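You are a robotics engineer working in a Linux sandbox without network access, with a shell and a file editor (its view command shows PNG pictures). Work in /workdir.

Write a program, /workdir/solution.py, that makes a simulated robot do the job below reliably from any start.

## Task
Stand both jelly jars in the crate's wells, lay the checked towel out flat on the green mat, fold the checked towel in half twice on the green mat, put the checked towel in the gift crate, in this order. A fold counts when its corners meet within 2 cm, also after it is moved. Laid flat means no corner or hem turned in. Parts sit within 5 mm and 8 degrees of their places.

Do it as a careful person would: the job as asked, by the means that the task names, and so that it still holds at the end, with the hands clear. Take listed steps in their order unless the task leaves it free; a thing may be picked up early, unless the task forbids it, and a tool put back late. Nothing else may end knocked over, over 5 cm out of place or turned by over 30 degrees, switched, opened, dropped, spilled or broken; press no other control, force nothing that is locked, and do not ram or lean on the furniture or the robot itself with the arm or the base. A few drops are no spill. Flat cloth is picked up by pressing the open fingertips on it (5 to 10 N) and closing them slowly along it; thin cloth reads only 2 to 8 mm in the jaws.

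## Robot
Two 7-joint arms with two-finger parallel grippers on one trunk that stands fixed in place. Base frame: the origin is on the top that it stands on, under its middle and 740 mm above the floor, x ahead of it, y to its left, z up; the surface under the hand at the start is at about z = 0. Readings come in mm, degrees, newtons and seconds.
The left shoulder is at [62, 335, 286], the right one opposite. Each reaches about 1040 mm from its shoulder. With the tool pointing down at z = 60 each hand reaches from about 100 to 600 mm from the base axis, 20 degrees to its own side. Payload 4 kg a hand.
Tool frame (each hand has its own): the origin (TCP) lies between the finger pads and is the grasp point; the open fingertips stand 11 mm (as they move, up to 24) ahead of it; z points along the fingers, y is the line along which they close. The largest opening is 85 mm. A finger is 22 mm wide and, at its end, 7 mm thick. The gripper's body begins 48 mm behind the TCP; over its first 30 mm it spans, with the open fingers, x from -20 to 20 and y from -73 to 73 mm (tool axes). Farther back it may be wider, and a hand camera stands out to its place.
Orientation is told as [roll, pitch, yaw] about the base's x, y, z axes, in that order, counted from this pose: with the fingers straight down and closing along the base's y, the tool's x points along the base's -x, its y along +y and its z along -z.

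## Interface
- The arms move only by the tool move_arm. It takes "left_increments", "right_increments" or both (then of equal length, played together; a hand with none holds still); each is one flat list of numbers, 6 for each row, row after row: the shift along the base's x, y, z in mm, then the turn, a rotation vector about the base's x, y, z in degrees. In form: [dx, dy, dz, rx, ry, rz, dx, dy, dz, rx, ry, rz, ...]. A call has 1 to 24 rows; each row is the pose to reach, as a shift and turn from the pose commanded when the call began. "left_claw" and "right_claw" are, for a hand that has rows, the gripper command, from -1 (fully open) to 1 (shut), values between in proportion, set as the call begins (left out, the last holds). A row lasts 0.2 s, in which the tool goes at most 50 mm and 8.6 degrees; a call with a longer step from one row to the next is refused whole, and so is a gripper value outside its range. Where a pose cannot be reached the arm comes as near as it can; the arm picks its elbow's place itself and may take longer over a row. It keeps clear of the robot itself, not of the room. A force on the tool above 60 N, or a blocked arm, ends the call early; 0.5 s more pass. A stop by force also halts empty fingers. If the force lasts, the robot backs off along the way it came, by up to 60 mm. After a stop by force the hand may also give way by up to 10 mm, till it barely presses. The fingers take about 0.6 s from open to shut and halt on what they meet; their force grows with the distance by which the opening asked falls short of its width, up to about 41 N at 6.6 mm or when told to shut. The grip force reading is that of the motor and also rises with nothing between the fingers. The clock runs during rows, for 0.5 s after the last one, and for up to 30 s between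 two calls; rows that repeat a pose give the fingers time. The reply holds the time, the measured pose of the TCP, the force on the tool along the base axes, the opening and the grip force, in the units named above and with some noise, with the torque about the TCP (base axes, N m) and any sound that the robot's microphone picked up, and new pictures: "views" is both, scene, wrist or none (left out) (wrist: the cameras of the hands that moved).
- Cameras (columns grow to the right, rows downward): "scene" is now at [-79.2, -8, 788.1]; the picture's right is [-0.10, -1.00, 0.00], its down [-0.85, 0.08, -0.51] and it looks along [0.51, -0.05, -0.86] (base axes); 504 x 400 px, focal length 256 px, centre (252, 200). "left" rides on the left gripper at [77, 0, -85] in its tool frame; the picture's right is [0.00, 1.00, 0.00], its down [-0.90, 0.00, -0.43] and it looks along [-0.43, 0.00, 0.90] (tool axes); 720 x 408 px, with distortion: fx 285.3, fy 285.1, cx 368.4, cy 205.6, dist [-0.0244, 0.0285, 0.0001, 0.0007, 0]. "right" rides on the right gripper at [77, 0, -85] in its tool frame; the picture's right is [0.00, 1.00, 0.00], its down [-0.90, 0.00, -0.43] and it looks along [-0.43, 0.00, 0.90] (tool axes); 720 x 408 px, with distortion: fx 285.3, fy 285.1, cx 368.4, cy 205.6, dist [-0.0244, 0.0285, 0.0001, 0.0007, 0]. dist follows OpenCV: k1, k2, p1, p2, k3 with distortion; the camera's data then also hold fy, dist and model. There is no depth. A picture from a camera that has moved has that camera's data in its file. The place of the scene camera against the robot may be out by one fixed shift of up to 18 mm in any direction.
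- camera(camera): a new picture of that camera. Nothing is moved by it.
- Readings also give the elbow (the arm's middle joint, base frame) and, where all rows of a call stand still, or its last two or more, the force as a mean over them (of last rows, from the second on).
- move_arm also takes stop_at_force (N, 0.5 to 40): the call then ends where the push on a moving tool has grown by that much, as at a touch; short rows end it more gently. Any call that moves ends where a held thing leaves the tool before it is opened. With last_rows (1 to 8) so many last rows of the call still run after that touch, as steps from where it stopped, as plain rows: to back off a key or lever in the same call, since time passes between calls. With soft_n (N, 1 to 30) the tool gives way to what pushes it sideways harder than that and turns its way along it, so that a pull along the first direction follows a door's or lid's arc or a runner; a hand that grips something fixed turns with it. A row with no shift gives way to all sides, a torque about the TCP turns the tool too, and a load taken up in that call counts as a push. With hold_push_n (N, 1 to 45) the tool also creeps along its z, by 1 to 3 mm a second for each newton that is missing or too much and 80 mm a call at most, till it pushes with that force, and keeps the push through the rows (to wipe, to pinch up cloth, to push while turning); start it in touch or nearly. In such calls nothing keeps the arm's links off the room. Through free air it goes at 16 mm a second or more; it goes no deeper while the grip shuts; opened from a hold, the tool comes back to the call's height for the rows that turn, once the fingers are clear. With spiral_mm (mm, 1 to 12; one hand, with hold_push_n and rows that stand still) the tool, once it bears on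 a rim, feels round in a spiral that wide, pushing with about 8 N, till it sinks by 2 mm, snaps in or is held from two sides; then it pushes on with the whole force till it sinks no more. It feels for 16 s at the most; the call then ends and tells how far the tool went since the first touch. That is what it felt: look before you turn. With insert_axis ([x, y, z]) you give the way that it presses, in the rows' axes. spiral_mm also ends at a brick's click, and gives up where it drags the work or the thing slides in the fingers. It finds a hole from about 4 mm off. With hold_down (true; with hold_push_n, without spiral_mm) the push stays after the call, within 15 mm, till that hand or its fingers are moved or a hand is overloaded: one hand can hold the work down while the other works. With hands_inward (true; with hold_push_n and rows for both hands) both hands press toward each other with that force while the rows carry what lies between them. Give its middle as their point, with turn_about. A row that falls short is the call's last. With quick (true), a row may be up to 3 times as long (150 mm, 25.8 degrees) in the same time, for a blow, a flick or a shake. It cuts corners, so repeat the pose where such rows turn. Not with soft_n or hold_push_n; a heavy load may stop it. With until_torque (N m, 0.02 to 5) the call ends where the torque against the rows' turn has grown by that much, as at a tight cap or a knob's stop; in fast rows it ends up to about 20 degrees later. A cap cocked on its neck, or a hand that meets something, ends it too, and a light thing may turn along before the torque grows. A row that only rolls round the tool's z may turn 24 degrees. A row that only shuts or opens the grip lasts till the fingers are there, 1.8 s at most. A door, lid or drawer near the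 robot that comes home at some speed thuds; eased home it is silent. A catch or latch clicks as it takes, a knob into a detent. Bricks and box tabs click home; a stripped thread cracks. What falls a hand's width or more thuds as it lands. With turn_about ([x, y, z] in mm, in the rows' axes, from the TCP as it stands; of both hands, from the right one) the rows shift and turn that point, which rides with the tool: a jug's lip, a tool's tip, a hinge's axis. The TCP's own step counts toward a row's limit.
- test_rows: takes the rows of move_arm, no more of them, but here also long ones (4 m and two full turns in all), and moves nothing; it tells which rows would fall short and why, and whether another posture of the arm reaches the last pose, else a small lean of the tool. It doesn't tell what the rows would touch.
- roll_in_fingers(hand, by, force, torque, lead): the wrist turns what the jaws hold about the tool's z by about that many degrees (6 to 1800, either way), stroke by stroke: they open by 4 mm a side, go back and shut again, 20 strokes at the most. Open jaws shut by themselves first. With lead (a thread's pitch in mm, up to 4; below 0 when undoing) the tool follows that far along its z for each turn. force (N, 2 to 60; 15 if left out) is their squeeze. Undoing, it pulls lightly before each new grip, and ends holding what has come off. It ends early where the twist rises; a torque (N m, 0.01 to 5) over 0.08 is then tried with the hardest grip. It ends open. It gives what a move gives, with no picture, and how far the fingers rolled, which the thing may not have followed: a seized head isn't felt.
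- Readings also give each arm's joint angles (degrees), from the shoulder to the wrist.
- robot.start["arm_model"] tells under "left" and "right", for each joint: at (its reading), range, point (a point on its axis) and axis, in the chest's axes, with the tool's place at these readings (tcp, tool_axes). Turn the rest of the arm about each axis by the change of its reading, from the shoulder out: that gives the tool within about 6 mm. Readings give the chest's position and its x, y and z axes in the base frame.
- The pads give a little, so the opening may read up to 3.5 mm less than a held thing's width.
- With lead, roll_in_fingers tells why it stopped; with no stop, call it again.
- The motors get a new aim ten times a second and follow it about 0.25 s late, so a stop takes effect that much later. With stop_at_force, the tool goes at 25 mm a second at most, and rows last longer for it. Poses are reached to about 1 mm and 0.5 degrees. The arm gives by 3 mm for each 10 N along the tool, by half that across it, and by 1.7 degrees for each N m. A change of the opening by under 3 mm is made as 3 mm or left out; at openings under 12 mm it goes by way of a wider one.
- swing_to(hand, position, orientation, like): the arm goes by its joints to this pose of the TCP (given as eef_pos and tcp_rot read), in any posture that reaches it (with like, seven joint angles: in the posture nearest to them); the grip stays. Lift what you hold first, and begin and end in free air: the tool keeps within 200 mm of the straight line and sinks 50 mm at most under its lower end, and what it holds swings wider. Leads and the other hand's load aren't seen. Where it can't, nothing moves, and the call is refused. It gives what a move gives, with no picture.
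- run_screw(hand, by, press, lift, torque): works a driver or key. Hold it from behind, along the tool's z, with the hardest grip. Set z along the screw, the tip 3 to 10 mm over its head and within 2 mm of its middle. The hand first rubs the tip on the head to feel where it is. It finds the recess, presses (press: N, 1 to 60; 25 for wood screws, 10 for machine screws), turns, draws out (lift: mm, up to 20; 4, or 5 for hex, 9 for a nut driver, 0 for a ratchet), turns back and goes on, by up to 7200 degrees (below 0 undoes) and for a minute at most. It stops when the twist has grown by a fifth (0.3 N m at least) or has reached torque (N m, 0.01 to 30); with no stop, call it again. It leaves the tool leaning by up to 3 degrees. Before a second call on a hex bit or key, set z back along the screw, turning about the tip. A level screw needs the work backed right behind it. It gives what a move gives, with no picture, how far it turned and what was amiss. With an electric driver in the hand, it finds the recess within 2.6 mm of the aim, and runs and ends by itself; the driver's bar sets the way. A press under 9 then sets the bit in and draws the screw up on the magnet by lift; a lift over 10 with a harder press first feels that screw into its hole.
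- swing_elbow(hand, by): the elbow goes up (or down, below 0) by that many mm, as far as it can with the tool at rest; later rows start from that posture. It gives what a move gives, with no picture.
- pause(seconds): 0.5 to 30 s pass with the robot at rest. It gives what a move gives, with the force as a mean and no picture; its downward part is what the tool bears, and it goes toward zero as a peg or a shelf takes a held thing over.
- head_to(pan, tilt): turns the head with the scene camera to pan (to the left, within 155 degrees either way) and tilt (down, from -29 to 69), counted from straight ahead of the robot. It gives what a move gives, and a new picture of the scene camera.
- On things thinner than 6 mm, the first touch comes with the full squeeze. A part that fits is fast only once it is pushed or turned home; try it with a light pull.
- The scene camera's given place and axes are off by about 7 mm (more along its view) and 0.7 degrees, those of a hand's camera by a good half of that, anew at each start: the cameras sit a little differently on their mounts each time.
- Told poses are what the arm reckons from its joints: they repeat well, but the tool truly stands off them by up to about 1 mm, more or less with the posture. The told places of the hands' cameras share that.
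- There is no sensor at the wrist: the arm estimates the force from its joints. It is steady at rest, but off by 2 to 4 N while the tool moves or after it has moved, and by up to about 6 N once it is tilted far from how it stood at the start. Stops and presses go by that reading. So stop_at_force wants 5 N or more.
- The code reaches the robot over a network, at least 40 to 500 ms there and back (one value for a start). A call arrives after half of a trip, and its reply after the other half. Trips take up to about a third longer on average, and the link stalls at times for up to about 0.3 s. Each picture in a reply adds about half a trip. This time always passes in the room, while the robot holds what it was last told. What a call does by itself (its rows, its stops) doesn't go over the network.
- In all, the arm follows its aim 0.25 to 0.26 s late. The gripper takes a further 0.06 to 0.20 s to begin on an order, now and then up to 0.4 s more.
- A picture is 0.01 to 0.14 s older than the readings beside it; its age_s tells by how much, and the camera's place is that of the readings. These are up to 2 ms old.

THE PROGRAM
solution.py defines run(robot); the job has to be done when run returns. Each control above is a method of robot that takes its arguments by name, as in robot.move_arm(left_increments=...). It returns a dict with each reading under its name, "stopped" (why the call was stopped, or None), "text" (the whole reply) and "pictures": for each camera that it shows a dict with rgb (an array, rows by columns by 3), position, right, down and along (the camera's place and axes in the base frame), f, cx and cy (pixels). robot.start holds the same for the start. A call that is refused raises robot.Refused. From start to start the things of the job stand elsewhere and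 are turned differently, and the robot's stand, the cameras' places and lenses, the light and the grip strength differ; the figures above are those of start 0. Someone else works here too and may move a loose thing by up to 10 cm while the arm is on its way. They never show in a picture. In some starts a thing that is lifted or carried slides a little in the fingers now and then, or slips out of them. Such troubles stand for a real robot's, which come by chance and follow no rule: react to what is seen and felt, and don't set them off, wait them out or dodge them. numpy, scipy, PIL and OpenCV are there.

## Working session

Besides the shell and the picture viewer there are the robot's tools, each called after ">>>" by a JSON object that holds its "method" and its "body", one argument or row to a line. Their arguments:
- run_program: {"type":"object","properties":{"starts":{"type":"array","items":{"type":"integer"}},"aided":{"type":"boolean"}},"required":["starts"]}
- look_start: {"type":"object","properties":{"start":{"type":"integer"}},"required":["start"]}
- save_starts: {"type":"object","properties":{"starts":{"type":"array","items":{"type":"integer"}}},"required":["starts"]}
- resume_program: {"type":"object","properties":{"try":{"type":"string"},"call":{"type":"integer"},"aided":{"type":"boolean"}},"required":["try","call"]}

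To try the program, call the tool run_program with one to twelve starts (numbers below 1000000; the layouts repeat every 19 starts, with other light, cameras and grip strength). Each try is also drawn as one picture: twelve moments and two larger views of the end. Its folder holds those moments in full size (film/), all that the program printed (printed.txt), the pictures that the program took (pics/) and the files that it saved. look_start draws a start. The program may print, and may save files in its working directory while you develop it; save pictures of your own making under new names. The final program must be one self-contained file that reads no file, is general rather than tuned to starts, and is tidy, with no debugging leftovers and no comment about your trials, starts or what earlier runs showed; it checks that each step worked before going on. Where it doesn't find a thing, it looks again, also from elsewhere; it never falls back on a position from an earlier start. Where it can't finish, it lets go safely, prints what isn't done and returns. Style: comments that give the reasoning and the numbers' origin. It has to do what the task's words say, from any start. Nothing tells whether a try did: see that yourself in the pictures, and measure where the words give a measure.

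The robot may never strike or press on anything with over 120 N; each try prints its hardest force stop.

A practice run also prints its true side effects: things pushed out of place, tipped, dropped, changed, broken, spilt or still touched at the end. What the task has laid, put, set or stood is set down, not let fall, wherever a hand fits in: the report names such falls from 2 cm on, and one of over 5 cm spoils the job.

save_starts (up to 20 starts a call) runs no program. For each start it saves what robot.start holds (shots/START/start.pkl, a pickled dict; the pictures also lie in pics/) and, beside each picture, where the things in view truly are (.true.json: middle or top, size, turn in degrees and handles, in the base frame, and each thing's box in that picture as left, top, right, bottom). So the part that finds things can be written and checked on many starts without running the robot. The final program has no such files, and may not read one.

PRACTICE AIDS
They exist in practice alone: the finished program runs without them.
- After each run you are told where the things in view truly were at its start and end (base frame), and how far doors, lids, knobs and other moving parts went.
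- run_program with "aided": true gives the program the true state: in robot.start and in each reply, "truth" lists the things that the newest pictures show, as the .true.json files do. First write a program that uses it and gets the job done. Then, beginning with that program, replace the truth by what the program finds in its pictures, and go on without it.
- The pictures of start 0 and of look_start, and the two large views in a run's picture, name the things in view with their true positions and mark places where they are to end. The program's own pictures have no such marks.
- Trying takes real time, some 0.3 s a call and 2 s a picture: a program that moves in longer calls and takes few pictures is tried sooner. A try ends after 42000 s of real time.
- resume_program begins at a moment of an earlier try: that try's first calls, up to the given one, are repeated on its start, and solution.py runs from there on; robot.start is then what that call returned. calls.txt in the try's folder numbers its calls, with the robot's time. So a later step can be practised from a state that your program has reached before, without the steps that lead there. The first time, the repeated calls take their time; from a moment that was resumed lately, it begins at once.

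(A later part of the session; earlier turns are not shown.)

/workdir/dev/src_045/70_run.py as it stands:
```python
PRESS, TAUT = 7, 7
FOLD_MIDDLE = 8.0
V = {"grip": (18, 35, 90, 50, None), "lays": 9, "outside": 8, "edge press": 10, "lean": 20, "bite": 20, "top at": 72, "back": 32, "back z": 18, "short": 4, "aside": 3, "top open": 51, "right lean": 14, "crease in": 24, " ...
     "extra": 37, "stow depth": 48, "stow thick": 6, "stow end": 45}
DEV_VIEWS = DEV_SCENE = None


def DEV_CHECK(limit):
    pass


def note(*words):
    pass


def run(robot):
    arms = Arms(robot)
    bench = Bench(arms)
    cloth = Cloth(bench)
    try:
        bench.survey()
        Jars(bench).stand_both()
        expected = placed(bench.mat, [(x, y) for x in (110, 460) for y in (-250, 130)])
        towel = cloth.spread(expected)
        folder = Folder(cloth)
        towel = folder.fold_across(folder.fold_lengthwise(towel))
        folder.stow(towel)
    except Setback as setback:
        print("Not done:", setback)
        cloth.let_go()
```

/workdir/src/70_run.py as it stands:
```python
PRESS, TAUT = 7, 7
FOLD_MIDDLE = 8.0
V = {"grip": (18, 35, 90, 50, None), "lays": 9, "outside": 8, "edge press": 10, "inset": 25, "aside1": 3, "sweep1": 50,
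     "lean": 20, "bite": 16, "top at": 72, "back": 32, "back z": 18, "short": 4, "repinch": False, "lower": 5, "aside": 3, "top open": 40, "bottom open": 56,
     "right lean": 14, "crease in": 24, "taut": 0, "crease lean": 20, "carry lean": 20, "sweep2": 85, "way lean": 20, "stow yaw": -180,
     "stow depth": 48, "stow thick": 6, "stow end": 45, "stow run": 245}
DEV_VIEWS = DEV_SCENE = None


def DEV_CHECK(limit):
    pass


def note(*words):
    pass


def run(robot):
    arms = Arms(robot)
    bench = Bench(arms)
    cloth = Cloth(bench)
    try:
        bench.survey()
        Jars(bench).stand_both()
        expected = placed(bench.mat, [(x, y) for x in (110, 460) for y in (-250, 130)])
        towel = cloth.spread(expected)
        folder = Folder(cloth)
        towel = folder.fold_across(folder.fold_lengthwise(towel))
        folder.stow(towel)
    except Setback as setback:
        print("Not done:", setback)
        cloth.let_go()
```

```bash
cd /workdir; cat dev/src_037/65_fold.py; cat dev/src_037/70_run.py; echo -------; diff dev/src_031/65_fold.py dev/src_037/65_fold.py; cat dev/src_031/70_run.py | head -12
```

```text
# ---------------------------------------------------------------- folding and stowing

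def carried(poses, middle, turn, z):
    """The hands' poses, moved to a new middle and turned as one rigid pair."""
    start, pivot = middle_of(poses), np.r_[0, 0, turn]
    return {hand: hand_pose(middle + placed(pivot, pose[:2] - start), z, pose[3] + turn, placed(pivot, pose[4:]))
            for hand, pose in poses.items()}


def middle_of(poses):
    return np.mean([pose[:2] for pose in poses.values()], 0)


def joined(*stations):
    """Paths through stations, each of which gives a pose or a path for each hand."""
    return {hand: [pose for station in stations for pose in np.reshape(station[hand], (-1, 6))]
            for hand in stations[0]}


def level_pair(points, z, yaws):
    poses = {hand: level_pose(hand, points[hand], z, yaws[hand]) for hand in HANDS}
    if any(pose is None for pose in poses.values()):
        raise Setback("the towel is out of reach")
    return poses


class CreaseGrip:
    """Both hands astride the long crease of the folded towel. A pinch from above takes the
    top layer alone; a finger that comes along the mat from outside pushes up all layers."""

    def __init__(self, towel):
        right, _, _, left = towel.quad()
        along = unit(right - left)
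        self.inward = left_of(along)
        self.opening = V["depth"] + V["outside"]
        points = {"left": towel.inside_edge(left + 25 * along, self.inward, V["depth"]),
                  "right": towel.inside_edge(right - 25 * along, self.inward, V["depth"])}
        self.held = level_pair(points, 0, {"left": bearing(along) + 360, "right": bearing(along)})

    def poses(self, closed, z=0):
        """The poses with the fingers closed by this share. The inner finger stays where it is,
        on the cloth, and the hand tilts to keep the outer one lower by the cloth's thickness."""
        width = self.opening * (1 - closed)
        tilt = min(np.degrees(V["thick"] / (width + 7)), 1.8 * V["thick"])
        return {hand: hand_pose(pose[:2] - width / 2 * self.inward, z, pose[3], pose[4:] - tilt * self.inward)
                for hand, pose in self.held.items()}


class Folder:
    def __init__(self, cloth):
        self.cloth, self.bench, self.arms = cloth, cloth.bench, cloth.arms

    def check_reach(self, poses, *stations):
        if not self.arms.can_follow(joined(self.arms.over(poses), *stations)):
            raise Setback("the arms cannot follow the fold")

    def follow(self, stations, step):
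        self.arms.move(joined(*stations), step=step, views=DEV_VIEWS)
        if not self.cloth.holds(stations[0]):
            raise Setback("the towel slipped from the fingers")

    def release(self, hands, way):
        """Open, with room on the side to which the standing crease falls, and rise."""
        arms = self.arms
        arms.move({hand: [shifted(arms.pose(hand), 8 * way)] for hand in hands}, dict.fromkeys(hands, 36), rest=1)
        arms.move({hand: [shifted(arms.pose(hand), z=TRAVEL)] for hand in hands}, step=25, views=DEV_VIEWS)

    def fold_lengthwise(self, towel):
        arms, mat = self.arms, self.bench.mat
        near_right, far_right, far_left, near_left = towel.quad()
        points = {"left": towel.halfway(far_left, near_left, V["inset"]), "right": towel.halfway(near_right, far_right, V["inset"])}
        across = bearing(points["left"] - points["right"])
        poses = level_pair(points, 0, {"left": across, "right": across - 360})
        half = dist(*points.values()) / 2
        ends = level_pair({hand: placed(mat, CREASE + (19, SIDE[hand] * half)) for hand in HANDS}, 14,
                          {"left": mat[2] + 90, "right": mat[2] - 270})
        out, drop = heading(mat[2]), TOWEL_SHORT / 2 - 25
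        def before_end(back, z):
            return {hand: shifted(pose, back * out, z) for hand, pose in ends.items()}
        up = [{hand: shifted(pose, z=drop + 22) for hand, pose in poses.items()}, before_end(V["run"] * drop, drop + 22)]
        down = [before_end(0.86 * drop, 0.76 * drop), before_end(22, 34), ends]
        self.check_reach(poses, *up, *down)
        arms.move(arms.over({hand: shifted(pose, z=60) for hand, pose in poses.items()}), dict.fromkeys(HANDS, 51))
        arms.move({hand: [touching(pose, 6)] for hand, pose in poses.items()}, step=35)
        arms.move(dict.fromkeys(HANDS, []), rest=3, hold_push_n=PRESS)
        arms.move(dict.fromkeys(HANDS, []), dict.fromkeys(HANDS, 0), rest=4, hold_push_n=PRESS)
        self.follow([{hand: shifted(arms.pose(hand), z=28) for hand in HANDS}], 15)
        self.follow(up, 30)
        self.follow(down, 24)
        self.release(["left"], -out)
        return half

    def fold_across(self, half):
        arms, mat = self.arms, self.bench.mat
        arms.move(arms.over({"left": self.bench.parked("left")}))
        path = []
        for x, y, z in V["page"]:
            out = np.array([x + 19, y * half / 192])
            azimuth = mat[2] + (bearing(out) if z > 20 else 90)
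            rise = np.degrees(np.arctan2(z - 18, np.linalg.norm(out)))
            path.append({"right": hand_pose(placed(mat, CREASE + out), z, azimuth - 180, -V["lean share"] * rise * heading(azimuth))})
        self.follow(path[:4], 25)
        self.follow(path[4:], 25)
        self.release(["right"], -heading(mat[2]))
        return self.look()

    def look(self):
        corners = CREASE + [(x, y) for x in (-25, TOWEL_SHORT / 2 + 25) for y in (-30, TOWEL_LONG / 2 + 30)]
        towel = self.bench.look_at_towel(placed(self.bench.mat, corners), 10.0)
        note("towel", towel)
        self.cloth.misfit(towel, (TOWEL_SHORT / 2, TOWEL_LONG / 2))
        return towel

    def straddle(self, grip):
        arms = self.arms
        arms.move(arms.over(grip.poses(0, 70)), dict.fromkeys(HANDS, grip.opening))
        arms.move({hand: [touching(pose, 6)] for hand, pose in grip.poses(0).items()}, step=35)
        arms.move(dict.fromkeys(HANDS, []), rest=3, hold_push_n=V["edge press"], views=DEV_VIEWS)
        for closed in (0.22, 0.45, 0.7, 1):
            arms.move({hand: [shifted(pose, z=arms.pose(hand)[2])] for hand, pose in grip.poses(closed).items()},
                      dict.fromkeys(HANDS, grip.opening * (1 - closed)), rest=1 + 2 * (closed == 1),
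                      hold_push_n=V["edge press"], views=DEV_VIEWS if closed == 1 else None)
        self.follow([{hand: shifted(arms.pose(hand), -8 * grip.inward, 26) for hand in HANDS}], 15)

    def stow(self, towel):
        arms, bench = self.arms, self.bench
        grip = CreaseGrip(towel)
        poses, tail = grip.held, TOWEL_SHORT / 2 - V["depth"]
        turn = wrapped(bench.crate[2] - 90 - bearing(grip.inward))
        # The hem is drawn straight on, like a trailer's axle, round a pivot in line with it.
        hem = middle_of(poses) + tail * grip.inward
        radius = local_to(bench.crate, hem)[0] - BAY_MIDDLE[0]
        pivot = hem + radius * left_of(grip.inward)
        curve = []
        for part in np.linspace(0.125, 1, 8):
            z = 30 + (V["over z"] - 30) * part
            lead = tail - 0.45 * (z - 15)
            hands = hem - lead * grip.inward
            curve.append(carried(poses, placed(np.r_[pivot, part * turn], hands - pivot), part * turn, z))
        def at(y, z): return carried(poses, placed(bench.crate, BAY_MIDDLE + (0, y)), turn, z)
        wall, end = -BAY_SIZE[1] / 2, TOWEL_SHORT / 4 - V["depth"] + 8
        curve = [pair for pair in curve if local_to(bench.crate, middle_of(pair))[1] < wall + 10]
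        inside = [at(wall + 30, V["over z"]), at(wall + 70, V["in z"]), at(end - 15, 28), at(end, 22)]
        self.check_reach(grip.poses(0), *curve, *inside)
        self.straddle(grip)
        self.follow(curve[:2], 20)
        self.follow(curve[2:], 20)
        self.follow(inside[:2], 18)
        self.follow(inside[2:], 18)
        self.release(HANDS, left_of(heading(bench.crate[2])))
        bench.look({"left": camera_pose(bench.crate[:2] + (60, 20), 340, 180, 15), "right": bench.parked("right")})


CREASE = np.array([25.0, -40])

PRESS, TAUT = 7, 7
FOLD_MIDDLE = 8.0
V = {"grip": (21, 21, 45, 32, None), "lays": 7, "outside": 4, "edge press": 10, "depth": 48, "thick": 4.2, "inset": 25, "run": 1.3,
     "page": [(20, -172, 80), (70, -105, 138), (100, 0, 160), (112, 82, 140), (100, 132, 108), (55, 173, 60), (25, 187, 34), (3, 192, 18)],
     "lean share": 0.4, "over z": 72, "in z": 45}
DEV_VIEWS = DEV_SCENE = None


def note(*words):
    pass


def run(robot):
    arms = Arms(robot)
    bench = Bench(arms)
    cloth = Cloth(bench)
    try:
        bench.survey()
        Jars(bench).stand_both()
        expected = placed(bench.mat, [(x, y) for x in (110, 460) for y in (-250, 130)])
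        towel = cloth.spread(expected)
        folder = Folder(cloth)
        towel = folder.fold_across(folder.fold_lengthwise(towel))
        folder.stow(towel)
    except Setback as setback:
        print("Not done:", setback)
        cloth.let_go()
-------
70d69
<         if abs(arms.reading["right_joint angles"][0]) > 110: arms.tidy("right")
147c146,147
<         self.follow(curve, 20)
---
>         self.follow(curve[:2], 20)
>         self.follow(curve[2:], 20)
PRESS, TAUT = 7, 7
FOLD_MIDDLE = 8.0
V = {"grip": (21, 21, 45, 32, None), "lays": 7, "outside": 4, "edge press": 10, "depth": 48, "thick": 4.2, "inset": 25, "run": 1.3,
     "page": [(20, -172, 80), (70, -105, 138), (100, 0, 160), (112, 82, 140), (100, 132, 108), (55, 173, 60), (25, 187, 34), (3, 192, 18)],
     "lean share": 0.4, "over z": 72, "in z": 45}
DEV_VIEWS = DEV_SCENE = None


def note(*words):
    pass
```

```bash
cd /workdir; cat src/10_view.py src/15_kinds.py src/20_towel.py
```

```text
# ---------------------------------------------------------------- pictures

def unit(v):
    v = np.asarray(v, float)
    return v / (np.linalg.norm(v, axis=-1, keepdims=True) + 1e-12)


def heading(degrees):
    return np.array([np.cos(np.radians(degrees)), np.sin(np.radians(degrees))])


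def bearing(v):
    return np.degrees(np.arctan2(v[1], v[0]))


def left_of(v):
    return np.asarray(v)[..., ::-1] * [-1, 1]


def dist(a, b):
    return np.linalg.norm(np.subtract(a, b), axis=-1)


def at_height(xy, z):
    xy = np.asarray(xy, float)
    return np.concatenate([xy, np.broadcast_to(z, xy.shape[:-1])[..., None]], -1)


def placed(pose, local):
    """Table points from points in the frame of a thing at pose (x, y, turn)."""
    along = heading(pose[2])
    return pose[:2] + np.asarray(local, float) @ [along, left_of(along)]


def local_to(pose, xy):
    along = heading(pose[2])
    return (np.asarray(xy, float) - pose[:2]) @ np.array([along, left_of(along)]).T


def wrapped(degrees, middle=0):
    return (degrees - middle + 180) % 360 - 180 + middle


def disc(radius):
    return cv2.getStructuringElement(cv2.MORPH_ELLIPSE, (2 * int(radius) + 1,) * 2)


def blur(image, sigma):
    return cv2.GaussianBlur(np.asarray(image, np.float32), (0, 0), sigma)


class View:
    """A picture and its camera. Colours are compared as logarithms of channel
    ratios, which shadows and exposure leave alone."""

    def __init__(self, picture, camera, mount=np.zeros(6)):
        self.camera = camera
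        self.told_place = np.array(picture["position"], float)
        self.told_axes = np.array([picture[k] for k in ("right", "down", "along")], float)
        self.focal = np.array([picture["f"], picture.get("fy", picture["f"])])
        self.centre = np.array([picture["cx"], picture["cy"]])
        self.lens = list(picture.get("dist", [0.0] * 5))
        self.rgb = np.asarray(picture["rgb"], np.float32)
        self.clear = np.ones(self.rgb.shape[:2], np.float32)
        if camera != "scene":
            for finger in FINGER_SHADOWS:
                cv2.fillPoly(self.clear, [finger], 0.0)
        self.set_mount(mount)

    def set_mount(self, mount):
        """Correct the told pose by a shift (mm) and turn (degrees) in camera axes."""
        self.place = self.told_place + mount[:3] @ self.told_axes
        self.axes = Rotation.from_rotvec(mount[3:], degrees=True).as_matrix() @ self.told_axes

    def pixels(self, points):
        ray = (points - self.place) @ self.axes.T
        x, y = np.moveaxis(ray[..., :2] / np.maximum(ray[..., 2:], 1.0), -1, 0)
        k1, k2, p1, p2, k3 = self.lens
        r = np.minimum(x * x + y * y, 4.0)
        radial = 1 + r * (k1 + r * (k2 + r * k3))
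        return self.centre + self.focal * np.stack(
            [x * radial + 2 * p1 * x * y + p2 * (r + 2 * x * x),
             y * radial + 2 * p2 * x * y + p1 * (r + 2 * y * y)], -1)

    def sample(self, points):
        """The colours at a 2-D array of base points, and which of them are in sight."""
        uv = self.pixels(points).astype(np.float32)
        rgb = cv2.remap(self.rgb, uv, None, cv2.INTER_LINEAR, borderMode=cv2.BORDER_REPLICATE)
        return rgb, cv2.remap(self.clear, uv, None, cv2.INTER_LINEAR) > 0.99


def log_ratio(rgb, over, under):
    # The offset keeps the grain of dark pixels from looking like colour.
    return np.log((rgb[..., over] + 6) / (rgb[..., under] + 6))


def share(rgb, mix):
    """A mix of the channels relative to the brightness."""
    return rgb @ np.float32(mix) / (rgb.mean(-1) + 6)


class Plan:
    """A view redrawn as seen from straight above on the plane at height z;
    columns run along x and rows along y."""

    def __init__(self, view, low, high, z, step):
        self.low, self.step = np.array(low, float), step
        xs, ys = (np.arange(a, b, step) for a, b in zip(low, high))
        self.xy = np.stack(np.meshgrid(xs, ys), -1)
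        self.rgb, self.seen = view.sample(at_height(self.xy, z))

    def read(self, image, xy):
        index = (np.asarray(xy) - self.low) / self.step
        flat = ndimage.map_coordinates(np.asarray(image, np.float32),
                                       index.reshape(-1, 2).T[::-1], order=1)
        return flat.reshape(index.shape[:-1])

    def inside(self, pose, size):
        return (np.abs(local_to(pose, self.xy)) < np.asarray(size) / 2).all(-1)


# ---------------------------------------------------------------- mat, crate and jars

def find_box(view, kind):
    """The rough pose of the mat or the crate: a patch of its size and colour
    with another colour all round it. None if there is none in the picture."""
    plan = Plan(view, *WORK_AREA, kind.height / 2, 5.0)
    tone = share(plan.rgb, kind.mix)
    vote = np.where(plan.seen, np.clip(tone / kind.contrast - 1, -1, 1), 0)
    reach = np.arange(-70, 71) * plan.step
    grid = np.stack(np.meshgrid(reach, reach), -1)
    best, pose = 0.8, None
    for turn in range(-45, 46, 5):
        out = np.abs(grid @ np.array([heading(turn), left_of(heading(turn))]).T) - kind.size / 2
        patch, border = out.max(-1) < 0, np.abs(out.max(-1) - 20) < 12
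        score = cv2.filter2D(vote, -1, patch / patch.sum() - border / border.sum(),
                             borderType=cv2.BORDER_CONSTANT)
        if score.max() > best:
            best, pose = score.max(), np.r_[plan.xy.reshape(-1, 2)[score.argmax()], turn]
    return pose


def box_outline(kind):
    """Points along a box's upper outer edge in its own frame, and their outward normals."""
    points, normals = [], []
    for normal in np.array([[1.0, 0], [0, 1], [-1, 0], [0, -1]]):
        half = np.abs(left_of(normal)) @ kind.size / 2 - 12
        run = np.arange(-half, half, 8.0)[:, None]
        points += list(normal * kind.size / 2 + run * left_of(normal))
        normals += [normal] * len(run)
    return np.array(points), np.array(normals)


def find_steps(view, mix, points, outward, z, reach, least):
    """How far along `outward` from each point a mix of the channels drops most
    steeply, and whether it drops there by the share `least` of the brightness."""
    offsets = np.arange(-reach - 4, reach + 4.1, 0.5)
    rgb, seen = view.sample(at_height(points[:, None] + offsets[:, None] * outward[:, None], z))
    level = ndimage.gaussian_filter1d(rgb @ np.float32(mix), 2, axis=1)
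    drop = level[:, :-10] - level[:, 10:]
    # The centre of the slope, unlike its peak, stays put in a grainy picture.
    slope = np.maximum(-np.gradient(level, axis=1), 0) ** 2
    slope *= np.abs(np.arange(len(offsets)) - 5 - drop.argmax(1)[:, None]) <= 6
    good = seen.all(1) & (drop.max(1) > least * rgb.mean((1, 2)))
    return slope @ offsets / (slope.sum(1) + 1e-9), good


def fit_boxes(views, boxes, mounts=None):
    """Refine the poses in `boxes` (kind: pose) on their outlines in the views and,
    if `mounts` is given, the hand cameras' mounting errors with them: seen from
    opposite sides, a mounting error shifts an outline in opposite directions.
    Returns for each box how many points fit to a pixel, in the direction that has fewer."""
    kinds, cameras = list(boxes), list(mounts or {})

    def unpack(x):
        for i, kind in enumerate(kinds):
            boxes[kind] = x[3 * i:3 * i + 3].copy()
        for camera, mount in zip(cameras, x[3 * len(kinds):].reshape(-1, 6)):
            mounts[camera] = mount.copy()
        for view in views:
            if view.camera in cameras:
                view.set_mount(mounts[view.camera])

    def misfits(x):
        unpack(x)
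        return [((view.pixels(at_height(placed(boxes[kind], local), z)) - found) * across).sum(-1)
                for view, kind, local, z, found, across in edges]

    def residuals(x):
        # The cameras are told to within about 4 mm and 0.4 degrees.
        prior = x[3 * len(kinds):].reshape(-1, 6) / [3, 3, 5, 0.4, 0.4, 0.4]
        misfit = np.concatenate(misfits(x))
        return np.r_[misfit / (1 + (misfit / slack) ** 2) ** 0.35, prior.ravel()]

    x = np.concatenate([boxes[k] for k in kinds] + [mounts[c] for c in cameras])
    for reach, slack in ((22, 4.0), (8, 1.0), (4, 0.5)):
        edges = []
        for view, kind in itertools.product(views, kinds):
            local, normals = box_outline(kind)
            points = placed(boxes[kind], local)
            outward = placed(boxes[kind], normals) - boxes[kind][:2]
            # Where the camera sees a wall from outside, the outline is that wall's foot.
            z = kind.height * (((view.place[:2] - points) * outward).sum(1) < 0)
            shift, good = find_steps(view, kind.mix, points, outward, z[:, None], reach, kind.contrast)
            found = points + shift[:, None] * outward
            uv = view.pixels(at_height(found, z))
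            across = left_of(unit(view.pixels(at_height(found + left_of(outward), z)) - uv))
            edges.append((view, kind, local[good], z[good], uv[good], across[good]))
        if sum(len(edge[2]) for edge in edges) < 20:
            return dict.fromkeys(kinds, 0)
        x = least_squares(residuals, x, x_scale="jac", max_nfev=15).x
    fitting = {kind: np.zeros(2) for kind in kinds}
    for (_, kind, local, *_), misfit in zip(edges, misfits(x)):
        fitting[kind] += (np.abs(local[np.abs(misfit) < 1]) == kind.size / 2).sum(0)
    return {kind: counts.min() for kind, counts in fitting.items()}


def find_lids(view, low, high, z):
    """The centres of the jar lids at height z: a white label in a gold ring. Glare
    can bleach part of the ring, and there the white ends at the lid's edge instead."""
    plan = Plan(view, low, high, z, 2.0)
    yellow = share(plan.rgb, (0.5, 0.5, -1))
    x, y = np.meshgrid(*[np.arange(-15, 16) * plan.step] * 2)
    radius, sector = np.hypot(x, y), (np.arctan2(y, x) / np.pi * 4) // 1 % 8
    gold = []
    for k in range(8):
        ring = (sector == k) & (radius > LABEL_RADIUS) & (radius < LID_RADIUS)
        label = (sector == k) & (np.abs(radius - LABEL_RADIUS + 6) < 3)
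        gold.append(cv2.filter2D(yellow, -1, ring / ring.sum() - label / label.sum()))
    gold = np.sort(gold, 0)
    score = np.minimum(gold, 0.4).mean(0) * (gold[0] > -0.1)
    score *= cv2.erode(plan.seen.astype(np.uint8), disc(13))
    spokes = heading(np.arange(0, 360, 7.5)).T
    nudges = np.stack(np.meshgrid(*[np.arange(-6, 6.1, 0.25)] * 2), -1).reshape(-1, 1, 2)
    lids = []
    for centre in plan.xy[(score > 0.12) & (score == cv2.dilate(score, disc(15)))]:
        for _ in range(2):
            start = centre + (LABEL_RADIUS + 2) * spokes
            shift, good = find_steps(view, (-0.2, 0, 1), start, spokes, z, 5, 0.1)
            radii = dist(start + shift[:, None] * spokes, centre + nudges)
            off = np.minimum(np.abs(radii - LABEL_RADIUS), np.abs(radii - LID_RADIUS) + 0.2)
            best = (np.minimum(off, 1.5) ** 2 * good).sum(1).argmin()
            centre = centre + nudges[best, 0]
        if (good & (off[best] < 1.2)).mean() > 0.65 and all(dist(centre, c) > 30 for c in lids):
            lids.append(centre)
    return lids


MAT = Box((390.0, 540.0), 2.0, (-0.6, 1, -0.4), 0.1)
CRATE = Box((347.0, 208.0), 40.0, (1, 0, -1), 0.3)
# ---------------------------------------------------------------- the towel

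class Towel:
    """The towel's outline in one view, and which stretches of it are hems."""

    STEP = 2.0  # spacing of the outline's points

    def __init__(self, view, centre, z, keep_out=()):
        plan = self.plan = Plan(view, np.subtract(centre, (400, 420)), np.add(centre, (400, 420)),
                                z, 1.25)
        self.dye = blur(log_ratio(plan.rgb, 0, 2), 0.8)
        self.mask = self.segment(keep_out)
        self.area = self.mask.sum() * plan.step ** 2
        if self.area > 0:
            self.trace()

    def segment(self, keep_out):
        """The dark checks show as dots of dye that nothing else on the table has.
        All three shades are equally bright in the red channel, so the region is
        grown from the dots up to the strongest edge in that channel."""
        plan, px = self.plan, 1 / self.plan.step
        free = plan.seen.copy()
        for pose, size in keep_out:
            free &= ~plan.inside(pose, size)
        yellow = blur(log_ratio(plan.rgb, 1, 2), 2 * px)
        dots = cv2.morphologyEx(yellow, cv2.MORPH_TOPHAT, disc(15 * px)) > 0.25
        dots &= free & (log_ratio(plan.rgb, 0, 1) > 0.2) & (plan.rgb[..., 0] > 60)
        dots = cv2.morphologyEx(dots.astype(np.uint8), cv2.MORPH_OPEN, disc(2 * px))
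        groups, count = ndimage.label(ndimage.distance_transform_edt(1 - dots) < 24 * px)
        if dots.sum() < 600 * px * px:
            return np.zeros_like(free)
        sizes = [ndimage.label(dots * (groups == k + 1))[1] for k in range(count)]
        dots = dots * (groups == np.argmax(sizes) + 1)
        away = ndimage.distance_transform_edt(1 - dots) * plan.step
        red = blur(plan.rgb[..., 0], 1)
        bright = red / (blur(red * dots, 20 * px) / (blur(dots, 20 * px) + 1e-6) + 1)
        # Overexposed orange turns yellow-green, but the mat is far darker.
        green = (blur(share(plan.rgb, MAT.mix), 1) > MAT.contrast) & (bright < 0.75)
        grey = (away > 35) & (away < 80) & free & ~green
        cast = np.percentile(self.dye[grey], 30) if grey.sum() > 500 else 0.0
        warm = (self.dye > cast + 0.3) & (bright > 0.7) & (away < 28) & ~green & free
        cool = (self.dye < cast + 0.08) & (bright < 0.9)
        seeds = np.zeros(free.shape, np.int32)
        seeds[cv2.erode((green | cool | (bright < 0.4)).astype(np.uint8), disc(1)) > 0] = 1
        seeds[away > 34] = 1
        seeds[cv2.erode(warm.astype(np.uint8), disc(2)) > 0] = 2
        # What is out of sight seeds neither side, and its black border lets nothing through.
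        relief = np.repeat((red * free).astype(np.uint8)[..., None], 3, -1)
        grown = (cv2.watershed(relief, seeds * free) == 2) & free
        grown = cv2.morphologyEx(grown.astype(np.uint8), cv2.MORPH_CLOSE, disc(3))
        parts, count = ndimage.label(cv2.morphologyEx(grown, cv2.MORPH_OPEN, disc(2)))
        if count == 0:
            return np.zeros_like(free)
        return ndimage.binary_fill_holes(parts == np.bincount(parts.ravel())[1:].argmax() + 1)

    def trace(self):
        plan = self.plan
        contour = max(cv2.findContours(self.mask.astype(np.uint8), cv2.RETR_EXTERNAL,
                                       cv2.CHAIN_APPROX_NONE)[0], key=len)
        if cv2.contourArea(contour, True) < 0:
            contour = contour[::-1]
        line = ndimage.gaussian_filter1d(plan.low + contour[:, 0] * plan.step, 1.5, 0, mode="wrap")
        along = np.r_[0, np.cumsum(dist(line, np.roll(line, -1, 0)))]
        even = np.arange(0, along[-1], self.STEP)
        line = np.stack([np.interp(even, along[:-1], c, period=along[-1]) for c in line.T], -1)
        self.tangent = unit(np.roll(line, -6, 0) - np.roll(line, 6, 0))
        inward = left_of(self.tangent)
        # The mask ends one pixel short of the edge.
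        self.line = line - plan.step * inward
        self.cut = plan.read(plan.seen, self.line - 5 * inward) < 0.5

        # Beside a hem the stripes run parallel to the outline, and a dyed stripe
        # begins right at the hem or half a period in. Folds cut the checks anywhere.
        depth = np.arange(3, 3 + PERIOD, 1.5)
        strip = np.minimum(plan.read(self.dye, self.line[:, None] + depth[:, None] * inward[:, None]), 1.6)
        strip -= strip.mean(1, keepdims=True)
        span = int(PERIOD / self.STEP)
        wave = ndimage.uniform_filter1d(strip @ np.exp(-2j * np.pi * depth / PERIOD), span, mode="wrap")
        power = ndimage.uniform_filter1d((strip ** 2).sum(1), span, mode="wrap")
        wave *= np.exp(2j * np.pi * HEM_PHASE / PERIOD) / np.sqrt(power * len(depth) / 2 + 1e-6)
        self.wave = wave
        self.hem = np.where(self.cut, 0, wave.real - 0.5 * np.sign(wave.real) * np.minimum(
            np.abs(wave.imag), 2 * np.abs(wave.real)))

    def stretch(self, index, start, end):
        """Indices of the outline from `start` to `end` mm past a point (before it if negative)."""
        steps = np.arange(abs(start), abs(end), self.STEP) / self.STEP
        return (index + np.sign(end) * steps).astype(int) % len(self.line)

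    def tips(self):
        """The places where the outline turns outward sharply."""
        line = self.line
        back, on = unit(np.roll(line, 12, 0) - line), unit(np.roll(line, -12, 0) - line)
        turn = np.degrees(np.arctan2((left_of(-back) * on).sum(1), (-back * on).sum(1)))
        peaks = (turn > 35) & (turn == ndimage.maximum_filter1d(turn, 35, mode="wrap"))
        found = [self.tip_at(i) for i in np.flatnonzero(peaks) if not self.cut[i]]
        found.sort(key=lambda tip: -tip.quality)
        return [tip for i, tip in enumerate(found)
                if all(dist(tip.point, better.point) > 30 for better in found[:i])]

    def tip_at(self, index):
        """A tip is a corner of the towel where two hems meet at a right angle. The
        hems are also tried further out, past a curled or turned-in end."""
        point = self.line[index]
        near = self.plan.xy[self.mask]
        tip = Tip(point, unit(near[dist(near, point) < 55].mean(0) - point))
        for start, end, worth in ((10, 64, 1.0), (35, 95, 0.8), (60, 120, 0.6)):
            sides = [self.stretch(index, sign * start, sign * end) for sign in (1, -1)]
            lines = [fit_line(self.line[side]) for side in sides]
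            hems = np.array([direction for _, direction in lines])
            hemlike = min(abs(self.hem[side[7:]].mean()) for side in sides)
            if hemlike < 0.55 or left_of(hems[0]) @ hems[1] < np.cos(np.radians(20)):
                continue
            corner = crossing(*lines)
            gap = dist(self.line, corner).min()
            quality = worth * np.clip((40 - gap) / 34, 0, 1)
            if quality > tip.quality:
                tip = Tip(corner, unit(hems.sum(0)), hems, quality, gap)
        return tip

    def hem_ends(self):
        """Points 16 mm short of where a hem leaves the outline; gaps of 20 mm are bridged."""
        found = []
        for sign in (1, -1):
            hem = ndimage.maximum_filter1d(sign * self.hem > 0.55, 11, mode="wrap")
            hem = ndimage.minimum_filter1d(hem, 11 + 16, mode="wrap")
            found += [Tip(self.line[i], left_of(self.tangent[i]))
                      for i in np.flatnonzero(hem != np.roll(hem, 1))]
        return found

    def hem_between(self, a, b):
        """How much of the straight way from a to b has a hem beside it."""
        along = unit(b - a)
        local = (self.line - a) @ np.array([along, left_of(along)]).T
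        beside = (local[:, 0] > 0) & (local[:, 0] < dist(a, b)) & (np.abs(local[:, 1]) < 35)
        beside &= np.abs(self.tangent @ along) > 0.9
        return abs(self.hem[beside & (np.abs(self.hem) > 0.55)].sum()) * self.STEP

    def quad(self):
        """The corners of the four straight sides that fit the outline best, in the
        order near right, far right, far left, near left."""
        corners = cv2.boxPoints(cv2.minAreaRect(self.line.astype(np.float32))).astype(float)
        middle = corners.mean(0)
        corners = np.array(sorted(corners, key=lambda c: bearing(c - middle)))
        for band in (25, 8):
            lines = []
            for a, b in zip(corners, np.roll(corners, -1, 0)):
                along = unit(b - a)
                local = (self.line - a) @ np.array([along, left_of(along)]).T
                side = (np.abs(local[:, 1]) < band) & (self.tangent @ along > 0.8)
                lines.append(fit_line(self.line[side]) if side.sum() > 10 else (a, along))
            corners = np.array([crossing(lines[i - 1], lines[i]) for i in range(4)])
        return corners

    def halfway(self, a, b, inset):
        """The point `inset` inside the side from corner a to corner b that halves the cloth.
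        The checks are centred on the towel, so it is on the nearest edge of a stripe,
        even where a ruffled end makes the outline's middle a few mm out."""
        along = unit(b - a)
        point = (a + b) / 2 + 25 * left_of(along)
        run, band = np.arange(-PERIOD, PERIOD, 1.0), np.arange(-9, 9, 2.0)
        strip = self.plan.read(self.dye, point + run[:, None, None] * along + band[:, None] * left_of(along))
        strip = np.minimum(strip, 1.6).mean(1)
        dyed = np.angle((strip - strip.mean()) @ np.exp(2j * np.pi * run / PERIOD)) * PERIOD / (2 * np.pi)
        return self.inside_edge(point + (dyed % (PERIOD / 2) - PERIOD / 4) * along, left_of(along), inset)

    def inside_edge(self, point, inward, inset):
        """The point, moved along `inward` to lie `inset` inside the outline a finger's width around."""
        local = local_to(np.r_[point, bearing(inward)], self.line)
        edge = (np.abs(local[:, 1]) < 14) & (np.abs(local[:, 0]) < 60)
        if not edge.any():
            raise Setback("the towel's edge is not straight")
        return point + (np.percentile(local[edge, 0], 25) + inset) * inward

    def depth(self, xy):
        """How far inside the outline a point lies."""
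        return cv2.pointPolygonTest(self.line.astype(np.float32), tuple(map(float, xy)), True)


class Tip:
    """A point of the outline; `quality` runs from 0 for a mere fold to 1 for a
    corner of the towel that lies flat, and `gap` is how much of a corner is missing."""

    def __init__(self, point, inward, hems=(), quality=0.0, gap=0.0):
        self.point, self.inward, self.hems, self.quality, self.gap = point, inward, hems, quality, gap

    def hem_towards(self, other):
        """The hem that runs from this corner to another point, if one does."""
        along = unit(other.point - self.point)
        return next((hem for hem in self.hems if hem @ along > np.cos(np.radians(20))), None)


def fit_line(points):
    """A point on the line through the points and its direction, from first to last."""
    fit = cv2.fitLine(points.astype(np.float32), cv2.DIST_L1, 0, 0.01, 0.01).ravel().astype(float)
    return fit[2:], fit[:2] * (1 if fit[:2] @ (points[-1] - points[0]) >= 0 else -1)


def crossing(first, second):
    (a, u), (b, v) = first, second
    return a + u * ((b - a) @ left_of(v)) / (u @ left_of(v) + 1e-9)


def ranked_pairs(towel):
    """Pairs of places to hold the towel up by, the most promising first.

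    Held by two corners of a hem it hangs flat. Held by one corner and a point
    on one of its hems, that corner's other hem hangs straight and offers two
    corners next time. Held by any two far points, it trails a corner. A hem
    that is not in sight all the way may have a flap on it, which stays draped over it."""
    pairs = []
    for a, b in itertools.combinations(towel.tips() + towel.hem_ends(), 2):
        span = dist(a.point, b.point)
        if span < 190:
            continue
        ends = [p.quality * (p.hem_towards(q) is not None) for p, q in ((a, b), (b, a))]
        if span > TOWEL_LONG + 25:
            ends = [0, 0]
        long = span > TOWEL_SHORT + 35
        uncovered = min(towel.hem_between(a.point, b.point) / (0.85 * span - 25), 1) ** 2
        worth = max(ends) * (800 if long else 400) + min(ends) * (400 if span > TOWEL_SHORT - 35 else 100)
        score = span * (0.8 + 0.6 * uncovered) + worth * (0.3 + 0.7 * uncovered)
        pairs.append((score, a, b))
    return sorted(pairs, key=lambda pair: -pair[0])
```

```bash
cd /workdir; cat src/40_bench.py src/50_jars.py; cat dev/build.sh dev/w0.py dev/w2.py dev/b2.py; ls dev
```

```text
# ---------------------------------------------------------------- looking around

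class Bench:
    """What is known of the table: the poses of mat and crate and the cameras' errors."""

    def __init__(self, arms):
        self.arms = arms
        self.mounts = {hand: np.zeros(6) for hand in HANDS}
        self.boxes = {}

    @property
    def mat(self):
        return self.boxes[MAT]

    @property
    def crate(self):
        return self.boxes[CRATE]

    def view(self, camera):
        return View(self.arms.reading["pictures"][camera], camera, self.mounts.get(camera, np.zeros(6)))

    def look(self, poses):
        self.arms.move(self.arms.over(poses), dict.fromkeys(poses, OPEN), rest=1, views="wrist")
        return {hand: self.view(hand) for hand in poses}

    def parked(self, hand):
        """A pose high over the hand's own side, out of the other one's way and sight."""
        y = self.mat[1] + 130 if MAT in self.boxes else 0
        return hand_pose((420, y + 290 * SIDE[hand]), 260, 90 * SIDE[hand])

    def park(self):
        for hand in HANDS:
            self.arms.swing(hand, self.parked(hand))

    def search(self, hand):
        """Views of a hand's half of the table from ever new places."""
        other, = set(HANDS) - {hand}
        for x, y in ((330, 280), (540, 280), (540, 40), (330, 40), (330, 480), (520, 480)):
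            eye = camera_pose((x, y * SIDE[hand]), 430, 90 * SIDE[hand], 10)
            yield self.look({hand: eye, other: self.parked(other)})[hand]

    def find(self, kind, views, hand):
        """Take a box's pose from the first view in which its outline fits, looking on if need be."""
        for view in itertools.chain(views, self.search(hand)):
            if kind in self.boxes and self.refit(kind, self.boxes[kind], view):
                return
            if self.refit(kind, find_box(view, kind), view):
                return
        raise Setback("the mat or the crate is nowhere to be seen")

    def refit(self, kind, guess, view):
        # Outline points are 8 mm apart, so this asks for 10 cm of edge in each direction.
        fresh = {kind: guess}
        if guess is None or fit_boxes([view], fresh)[kind] < 12:
            return False
        self.boxes.update(fresh)
        return True

    def survey(self):
        """Find mat and crate, then see each from the opposite side to correct the cameras."""
        views = self.look({hand: camera_pose((390, 270 * SIDE[hand]), 470, 0, 22) for hand in HANDS})
        self.find(MAT, [views["right"], views["left"]], "right")
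        self.find(CRATE, [views["left"], views["right"]], "left")
        again = self.look({"left": camera_pose(self.crate[:2] + (150, 10), 380, 180, 8),
                           "right": camera_pose(self.mat[:2] + (170, -60), 380, -180, 8)})
        fitting = fit_boxes([*views.values(), *again.values()], self.boxes, self.mounts)
        note("survey", list(fitting.values()), self.mat, self.crate, self.mounts)

    def clear_of_crate(self, pose):
        """Whether fingertips, gripper body and camera stay off the crate and its jars."""
        tcp, axes = tool_frame(pose)
        hull = [(0, y, FINGER) for y in (-30, 30)] + [(0, y, -48) for y in (-73, 73)]
        hull += [(CAMERA[0] + 15, y, CAMERA[2] + 15) for y in (-45, 0, 45)]
        points = tcp + np.array(hull) @ axes.T
        local = local_to(self.crate, points[:, :2])
        on_crate = (np.abs(local) < CRATE.size / 2 + 18).all(1) & (points[:, 2] < CRATE.height + 12)
        on_jar = (dist(local[:, None], WELLS).min(1) < JAR_RADIUS + 25) & (points[:, 2] < JAR_HEIGHT + 20)
        return not (on_crate | on_jar).any()

    def framing(self, hand, points):
        """The lowest camera pose that shows the points between the picture's top and the fingers."""
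        options = []
        for turn, pitch in itertools.product((0, 90, 180), (26, 20, 12, 4, -4)):
            yaw = turn * SIDE[hand]
            local = local_to(np.array([0, 0, yaw]), points)
            low, high = local.min(0), local.max(0)
            top, bottom = np.tan(np.radians(np.array([-34, 6.5]) + CAMERA_TILT - pitch))
            height = max((high - low)[0] / (bottom - top), (high - low)[1] / 2.1, 340)
            place = placed(np.array([0, 0, yaw]), (low[0] - top * height, (low + high)[1] / 2))
            pose = camera_pose(place, height, yaw, pitch)
            cost = height + 0.4 * abs(yaw - self.arms.pose(hand)[3]) + 1.5 * (26 - pitch)
            cramped = wrist_offset(hand, pose)[0] < 80 or not in_reach(hand, pose)
            options.append((cost + 1000 * cramped, len(options), pose))
        for _, _, pose in sorted(options):
            if self.arms.can_follow(self.arms.over({hand: pose, "left": self.parked("left")})):
                return pose
        raise Setback("no camera can be brought over the towel")

    def towel_in(self, view, centre, z):
        return Towel(view, centre, z, [(self.crate, CRATE.size + 24)])

    def look_at_towel(self, expected, z=3.0):
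        """The towel, whole, where the points `expected` say or wherever else it lies."""
        elsewhere = self.search("right")
        for _ in range(8):
            if expected is None:
                view, centre = next(elsewhere, None), self.mat[:2] + (150, 0)
                if view is None:
                    break
            else:
                view = self.look({"right": self.framing("right", expected),
                                  "left": self.parked("left")})["right"]
                centre = np.mean(expected, 0)
            towel = self.towel_in(view, centre, z)
            if towel.area < 0.05 * TOWEL_LONG * TOWEL_SHORT:
                expected = None
            elif towel.cut.any() or expected is None:
                beyond = towel.line - left_of(towel.tangent) * np.where(towel.cut, 70, 25)[:, None]
                expected = beyond
            else:
                self.park()
                return towel
        raise Setback("the towel is nowhere to be seen whole")


# ---------------------------------------------------------------- the jars

class Jars:
    """Stands the jars in the wells with the left hand."""

    def __init__(self, bench):
        self.bench, self.arms = bench, bench.arms

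    def lids_in(self, view, z=JAR_HEIGHT):
        return find_lids(view, *WORK_AREA, z)

    def take_stock(self):
        """The numbers of the wells that have no jar in them, and the loose jars' places."""
        bench = self.bench
        eye = camera_pose(placed(bench.crate, (150, 60)), 420, 180, 12)
        views = bench.look({"left": eye, "right": bench.parked("right")})
        bench.find(CRATE, [views["left"]], "left")
        wells = placed(bench.crate, WELLS)
        seated = self.lids_in(views["left"], JAR_HEIGHT + CRATE_FLOOR)
        # A jar has 3 mm of play in its well; one that stands on the rim seems far further off.
        empty = [i for i, well in enumerate(wells) if all(dist(well, lid) > 7 for lid in seated)]
        filled = np.delete(wells, empty, 0)
        loose = []
        for view in itertools.chain([views["left"]], bench.search("left") if empty else []):
            loose += [lid for lid in self.lids_in(view)
                      if all(dist(lid, known) > 30 for known in [*filled, *loose])]
            if len(loose) >= len(empty):
                break
        return empty, loose

    def stand_both(self):
        for _ in range(7):
            empty, loose = self.take_stock()
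            if not empty:
                return
            if not loose:
                break
            wells = placed(self.bench.crate, WELLS)
            jar = min(loose, key=lambda place: dist(place, wells[empty[0]]))
            others = [p for p in loose if p is not jar] + list(np.delete(wells, empty, 0))
            try:
                self.pick(jar, others)
                self.seat(empty[0], others)
            except Setback as setback:
                print("Trying a jar again:", setback)
            self.let_go()
        raise Setback("a jar is not in its well")

    def grasp_pose(self, jar, others):
        """The hand faces the shoulder unless that brings a finger close to another jar."""
        facing = 180 + bearing(jar - (62, 335))
        options = []
        for yaw in (facing + np.array([0, -30, 30, -60, 60, -90, 90])).clip(40, 250):
            pose = level_pose("left", jar, JAR_GRASP, yaw)
            fingers = jar + np.outer([-55, 55], left_of(heading(yaw)))
            room = min([dist(fingers, other).min() for other in others] + [JAR_RADIUS + 35])
            if pose is not None:
                # It is the pads, not the leaning fingers' tips, that go round the jar's axis.
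                pose[:2] += jar - tool_frame(pose)[0][:2]
                options.append((np.hypot(*pose[4:]) / 4 - room, len(options), pose))
        if not options:
            raise Setback("a jar is out of reach")
        return min(options)[2]

    def pick(self, jar, others):
        arms = self.arms
        height = 160
        for _ in range(8):
            pose = self.grasp_pose(jar, others)
            way = [shifted(pose, z=height)]
            arms.move(arms.over({"left": way[0]}) if height > 100 else {"left": way},
                      {"left": OPEN}, rest=1, views="wrist")
            lids = [lid for lid in self.lids_in(self.bench.view("left")) if dist(lid, jar) < 125
                    and all(dist(lid, other) > 25 for other in others)]
            if not lids:
                if height > 160:
                    break
                height = 260
                continue
            lid = min(lids, key=lambda place: dist(place, jar))
            moved, jar = dist(lid, jar), lid
            if height < 100 and moved < 8:
                pose = self.grasp_pose(jar, others)
                if not arms.move({"left": [shifted(pose, z=height - 4), pose]}, stop_at_force=12):
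                    raise Setback("the fingers met something on the way down")
                arms.move({"left": []}, {"left": 0}, rest=3)
                return self.check_grip()
            # The open tips stand 12 mm short of the shut ones, so 16 mm over the lid.
            height = JAR_HEIGHT + 4 if moved < 25 else 160
        raise Setback("the jar is not where it was seen")

    def check_grip(self):
        if abs(self.arms.width("left") - 2 * JAR_RADIUS) > 6:
            raise Setback("the jar is not between the fingers")

    def seat(self, number, others):
        arms, bench = self.arms, self.bench
        start = arms.pose("left")
        well = placed(bench.crate, WELLS[number])
        way = np.linspace(start[:2], well, 40)
        crowded = any(dist(way, other).min() < 100 for other in others)
        clearance = (JAR_HEIGHT + CRATE_FLOOR if crowded else CRATE.height) + 14

        def above(place, z):
            # The lean is kept, in the hand's own frame, so that the jar stays upright.
            turn = 180 + bench.crate[2] - start[3]
            pivot = np.array([0, 0, turn])
            grip = placed(pivot, start[:2] - tool_frame(start)[0][:2])
            return hand_pose(place + grip, start[2] + z, start[3] + turn, placed(pivot, start[4:]))

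        arms.move({"left": [shifted(start, z=start[2] + clearance)]}, step=30)
        self.check_grip()
        arms.move({"left": [above(well, clearance)]}, step=35)
        # The jaws centre the jar across the well, but along the fingers it may sit askew.
        for nudge in (0, -3.5, 3.5):
            self.check_grip()
            aim = well + nudge * heading(bench.crate[2])
            arms.move({"left": [above(aim, CRATE.height + 12)]}, rest=1)
            arms.move({"left": [above(aim, CRATE_FLOOR - 8)]}, step=8, stop_at_force=8)
            if arms.pose("left")[2] - start[2] < (CRATE.height + CRATE_FLOOR) / 2:
                return
            arms.move({"left": [above(aim, CRATE.height + 12)]})
        arms.move({"left": [above(well, clearance), shifted(start, z=start[2] + clearance)]})
        raise Setback("the jar does not go into its well")

    def let_go(self):
        """Stand a jar that is still held on whatever is below it, open, and rise."""
        arms = self.arms
        if abs(arms.width("left") - 2 * JAR_RADIUS) < 6 and arms.pose("left")[2] > JAR_GRASP + CRATE_FLOOR + 3:
            arms.try_move({"left": [shifted(arms.pose("left"), z=JAR_GRASP - 4)]}, step=8, stop_at_force=8)
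        arms.try_move({"left": []}, {"left": 78}, rest=2)
        arms.try_move({"left": [shifted(arms.pose("left"), z=TRAVEL)]})
#!/bin/bash
# build.sh [setup file]: with a setup file, a development build
cd /workdir
if [ -n "$1" ]; then cat src/*.py dev/draw.py dev/hook.py $1 > solution.py; else cat src/*.py > solution.py; fi
python3 -m py_compile solution.py && wc -l solution.py
def begin(robot, size=None):
    arms = Arms(robot); bench = Bench(arms); cloth = Cloth(bench); bench.survey()
    folder = Folder(cloth)
    strip = bench.towel_in(bench.view("right"), placed(bench.mat, STRIP), 6.0); note("towel", strip)
    bench.park()
    return arms, bench, cloth, folder, strip
def setup(k):
    global DEV_VIEWS, DEV_SCENE
    DEV_VIEWS, DEV_SCENE = "wrist", "both"
    resumed([284.7,-270,0],[303,135.9,0],[-0.8,0.9,-3.3,0.2,-0.4,0],[-0.9,-0.2,5,-0.3,-0.1,-0.2])
def DEV_CHECK(limit):
    c = np.array(_S["truth"]["checked towel"]["own_corners"], float)
    if dist(c[:, None], c).max() > limit: raise Setback("corners apart")
def _run(robot):
    arms, bench, cloth, folder, strip = begin(robot)
    folder.stow(folder.fold_across(strip))
def setup(k):
    global DEV_VIEWS, DEV_SCENE
    DEV_VIEWS, DEV_SCENE = "wrist", "scene"
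    V["lays"] = 9
    Jars.stand_both = lambda self: None
    V["grip"] = [(24, 35, 68, 50, None), (18, 35, 90, 50, None), (33, 33, 45, 50, None)][k % 3]
    if k in (0, 2, 4, 7, 10, 14): V["page"][-1] = (11, 192, 18); V["page"][-2] = (31, 187, 34)
    _S["sum"].append(f"k{k} g{k%3} page {V['page'][-1][0]}")
_stow = Folder.stow
def stow(self, towel):
    _stow(self, towel); c = np.array(_S["truth"]["checked towel"]["own_corners"], float); _S["sum"].append(f"END {dist(c[:, None], c).max():.0f}")
Folder.stow = stow
b1.py
b2.py
build.sh
cl.py
draw.py
e1.py
e2.py
e3.py
e4.py
folds.py
hook.py
kin.py
lays.py
lg.py
m4.py
mock.py
mock2.py
mont.py
old_towel.py
ov.py
ov2.py
s5.py
s6.py
s7.py
s8.py
s9.py
s_tmp.py
seq.py
show.sh
src_031
src_037
src_045
src_old
tcal.py
tcal2.py
tedge.py
tlid.py
tm.py
trank.py
tseat.py
tseg.py
tstripe.py
ttow.py
vl.py
w0.py
w1.py
w2.py
w3.py
x10.py
x11.py
x12.py
x13.py
x8.py
x9.py
xlib.py
y1.py
y1b.py
y2.py
y3.py
ylib.py
z1.py
z2.py
zoom.py
```

```bash
cd /workdir; cat dev/folds.py; ls runs | awk -F_ '{print $1}' | uniq -c | tr '\n' ';'; python3 dev/folds.py 028_start5 029_start5 030_start5 031_start5 $(ls runs | grep ^037_) 2>&1 | cut -c1-220
```

```text
import sys,re,numpy as np
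# corners in the order near-right, far-right, far-left, near-left of the flat towel; relative to the mat's crease point
for run in sys.argv[1:]:
    L=open(f'/workdir/runs/{run}/log.txt').read().split('\n'); mat=None; order=None; last=''; print(run)
    for i,l in enumerate(L):
        if l.startswith('NOTE survey'): mat=np.array(re.findall(r'\] \[(.*?)\]',l)[0].split()[:2],float)
        m=re.match(r'(\d+) (\S+) t ',l)
        if m: last=m[1]+' '+m[2].split('.')[-1][:12]+' w'+'/'.join(re.findall(r' w(\S+)',l)); name=m[2]
        o=re.search(r'own (.*?\]\])',l)
        if not o: continue
        c=np.array(eval(o[1]),float)
        if l.startswith('TOWEL') and float(l.split()[3])>.9:
            d=c[:,:2]-c[:,:2].mean(0); order=np.argsort(np.arctan2(d[:,1],d[:,0])); flat=(c[order]-[*mat,0]).astype(int).tolist(); continue
        if order is None or not(re.search('fold|stow|straddle|release',name) or (l.startswith('TOWEL') and flat is None)): continue
        if flat: print('  flat',str(flat).replace(' ','')); flat=None
        c=c[order]-[*mat,0]; D=np.linalg.norm(c[:,None]-c,axis=-1)
        print(f"  {'look' if l.startswith('TOWEL') else last:30s}",str(c.astype(int).tolist()).replace(' ',''),f'r{D[0,1]:.0f} l{D[2,3]:.0f} max{D.max():.0f}')
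      1 002;      2 003;      6 004;     12 005;     12 006;      1 007;      1 008;      1 009;      1 010;      1 011;      1 012;      1 013;      1 014;      1 015;      1 016;      1 017;      1 018;      1 019;      1 020;      1 021;      1 022;      1 023;      1 024;      1 025;      1 026;      1 027;      1 028;      1 029;      1 030;      1 031;      1 032;      1 033;      1 034;     12 035;     12 036;     12 037;      1 038;      1 039;      1 040;      1 041;      1 042;      1 043;      1 044;      1 045;      1 046;      1 047;      1 048;      1 049;      1 050;028_start5
029_start5
030_start5
031_start5
Traceback (most recent call last):
  File "/workdir/dev/folds.py", line 13, in <module>
    d=c[:,:2]-c[:,:2].mean(0); order=np.argsort(np.arctan2(d[:,1],d[:,0])); flat=(c[order]-[*mat,0]).astype(int).tolist(); continue
                                                                                           ^^^^^^^^
TypeError: Value after * must be an iterable, not NoneType
```

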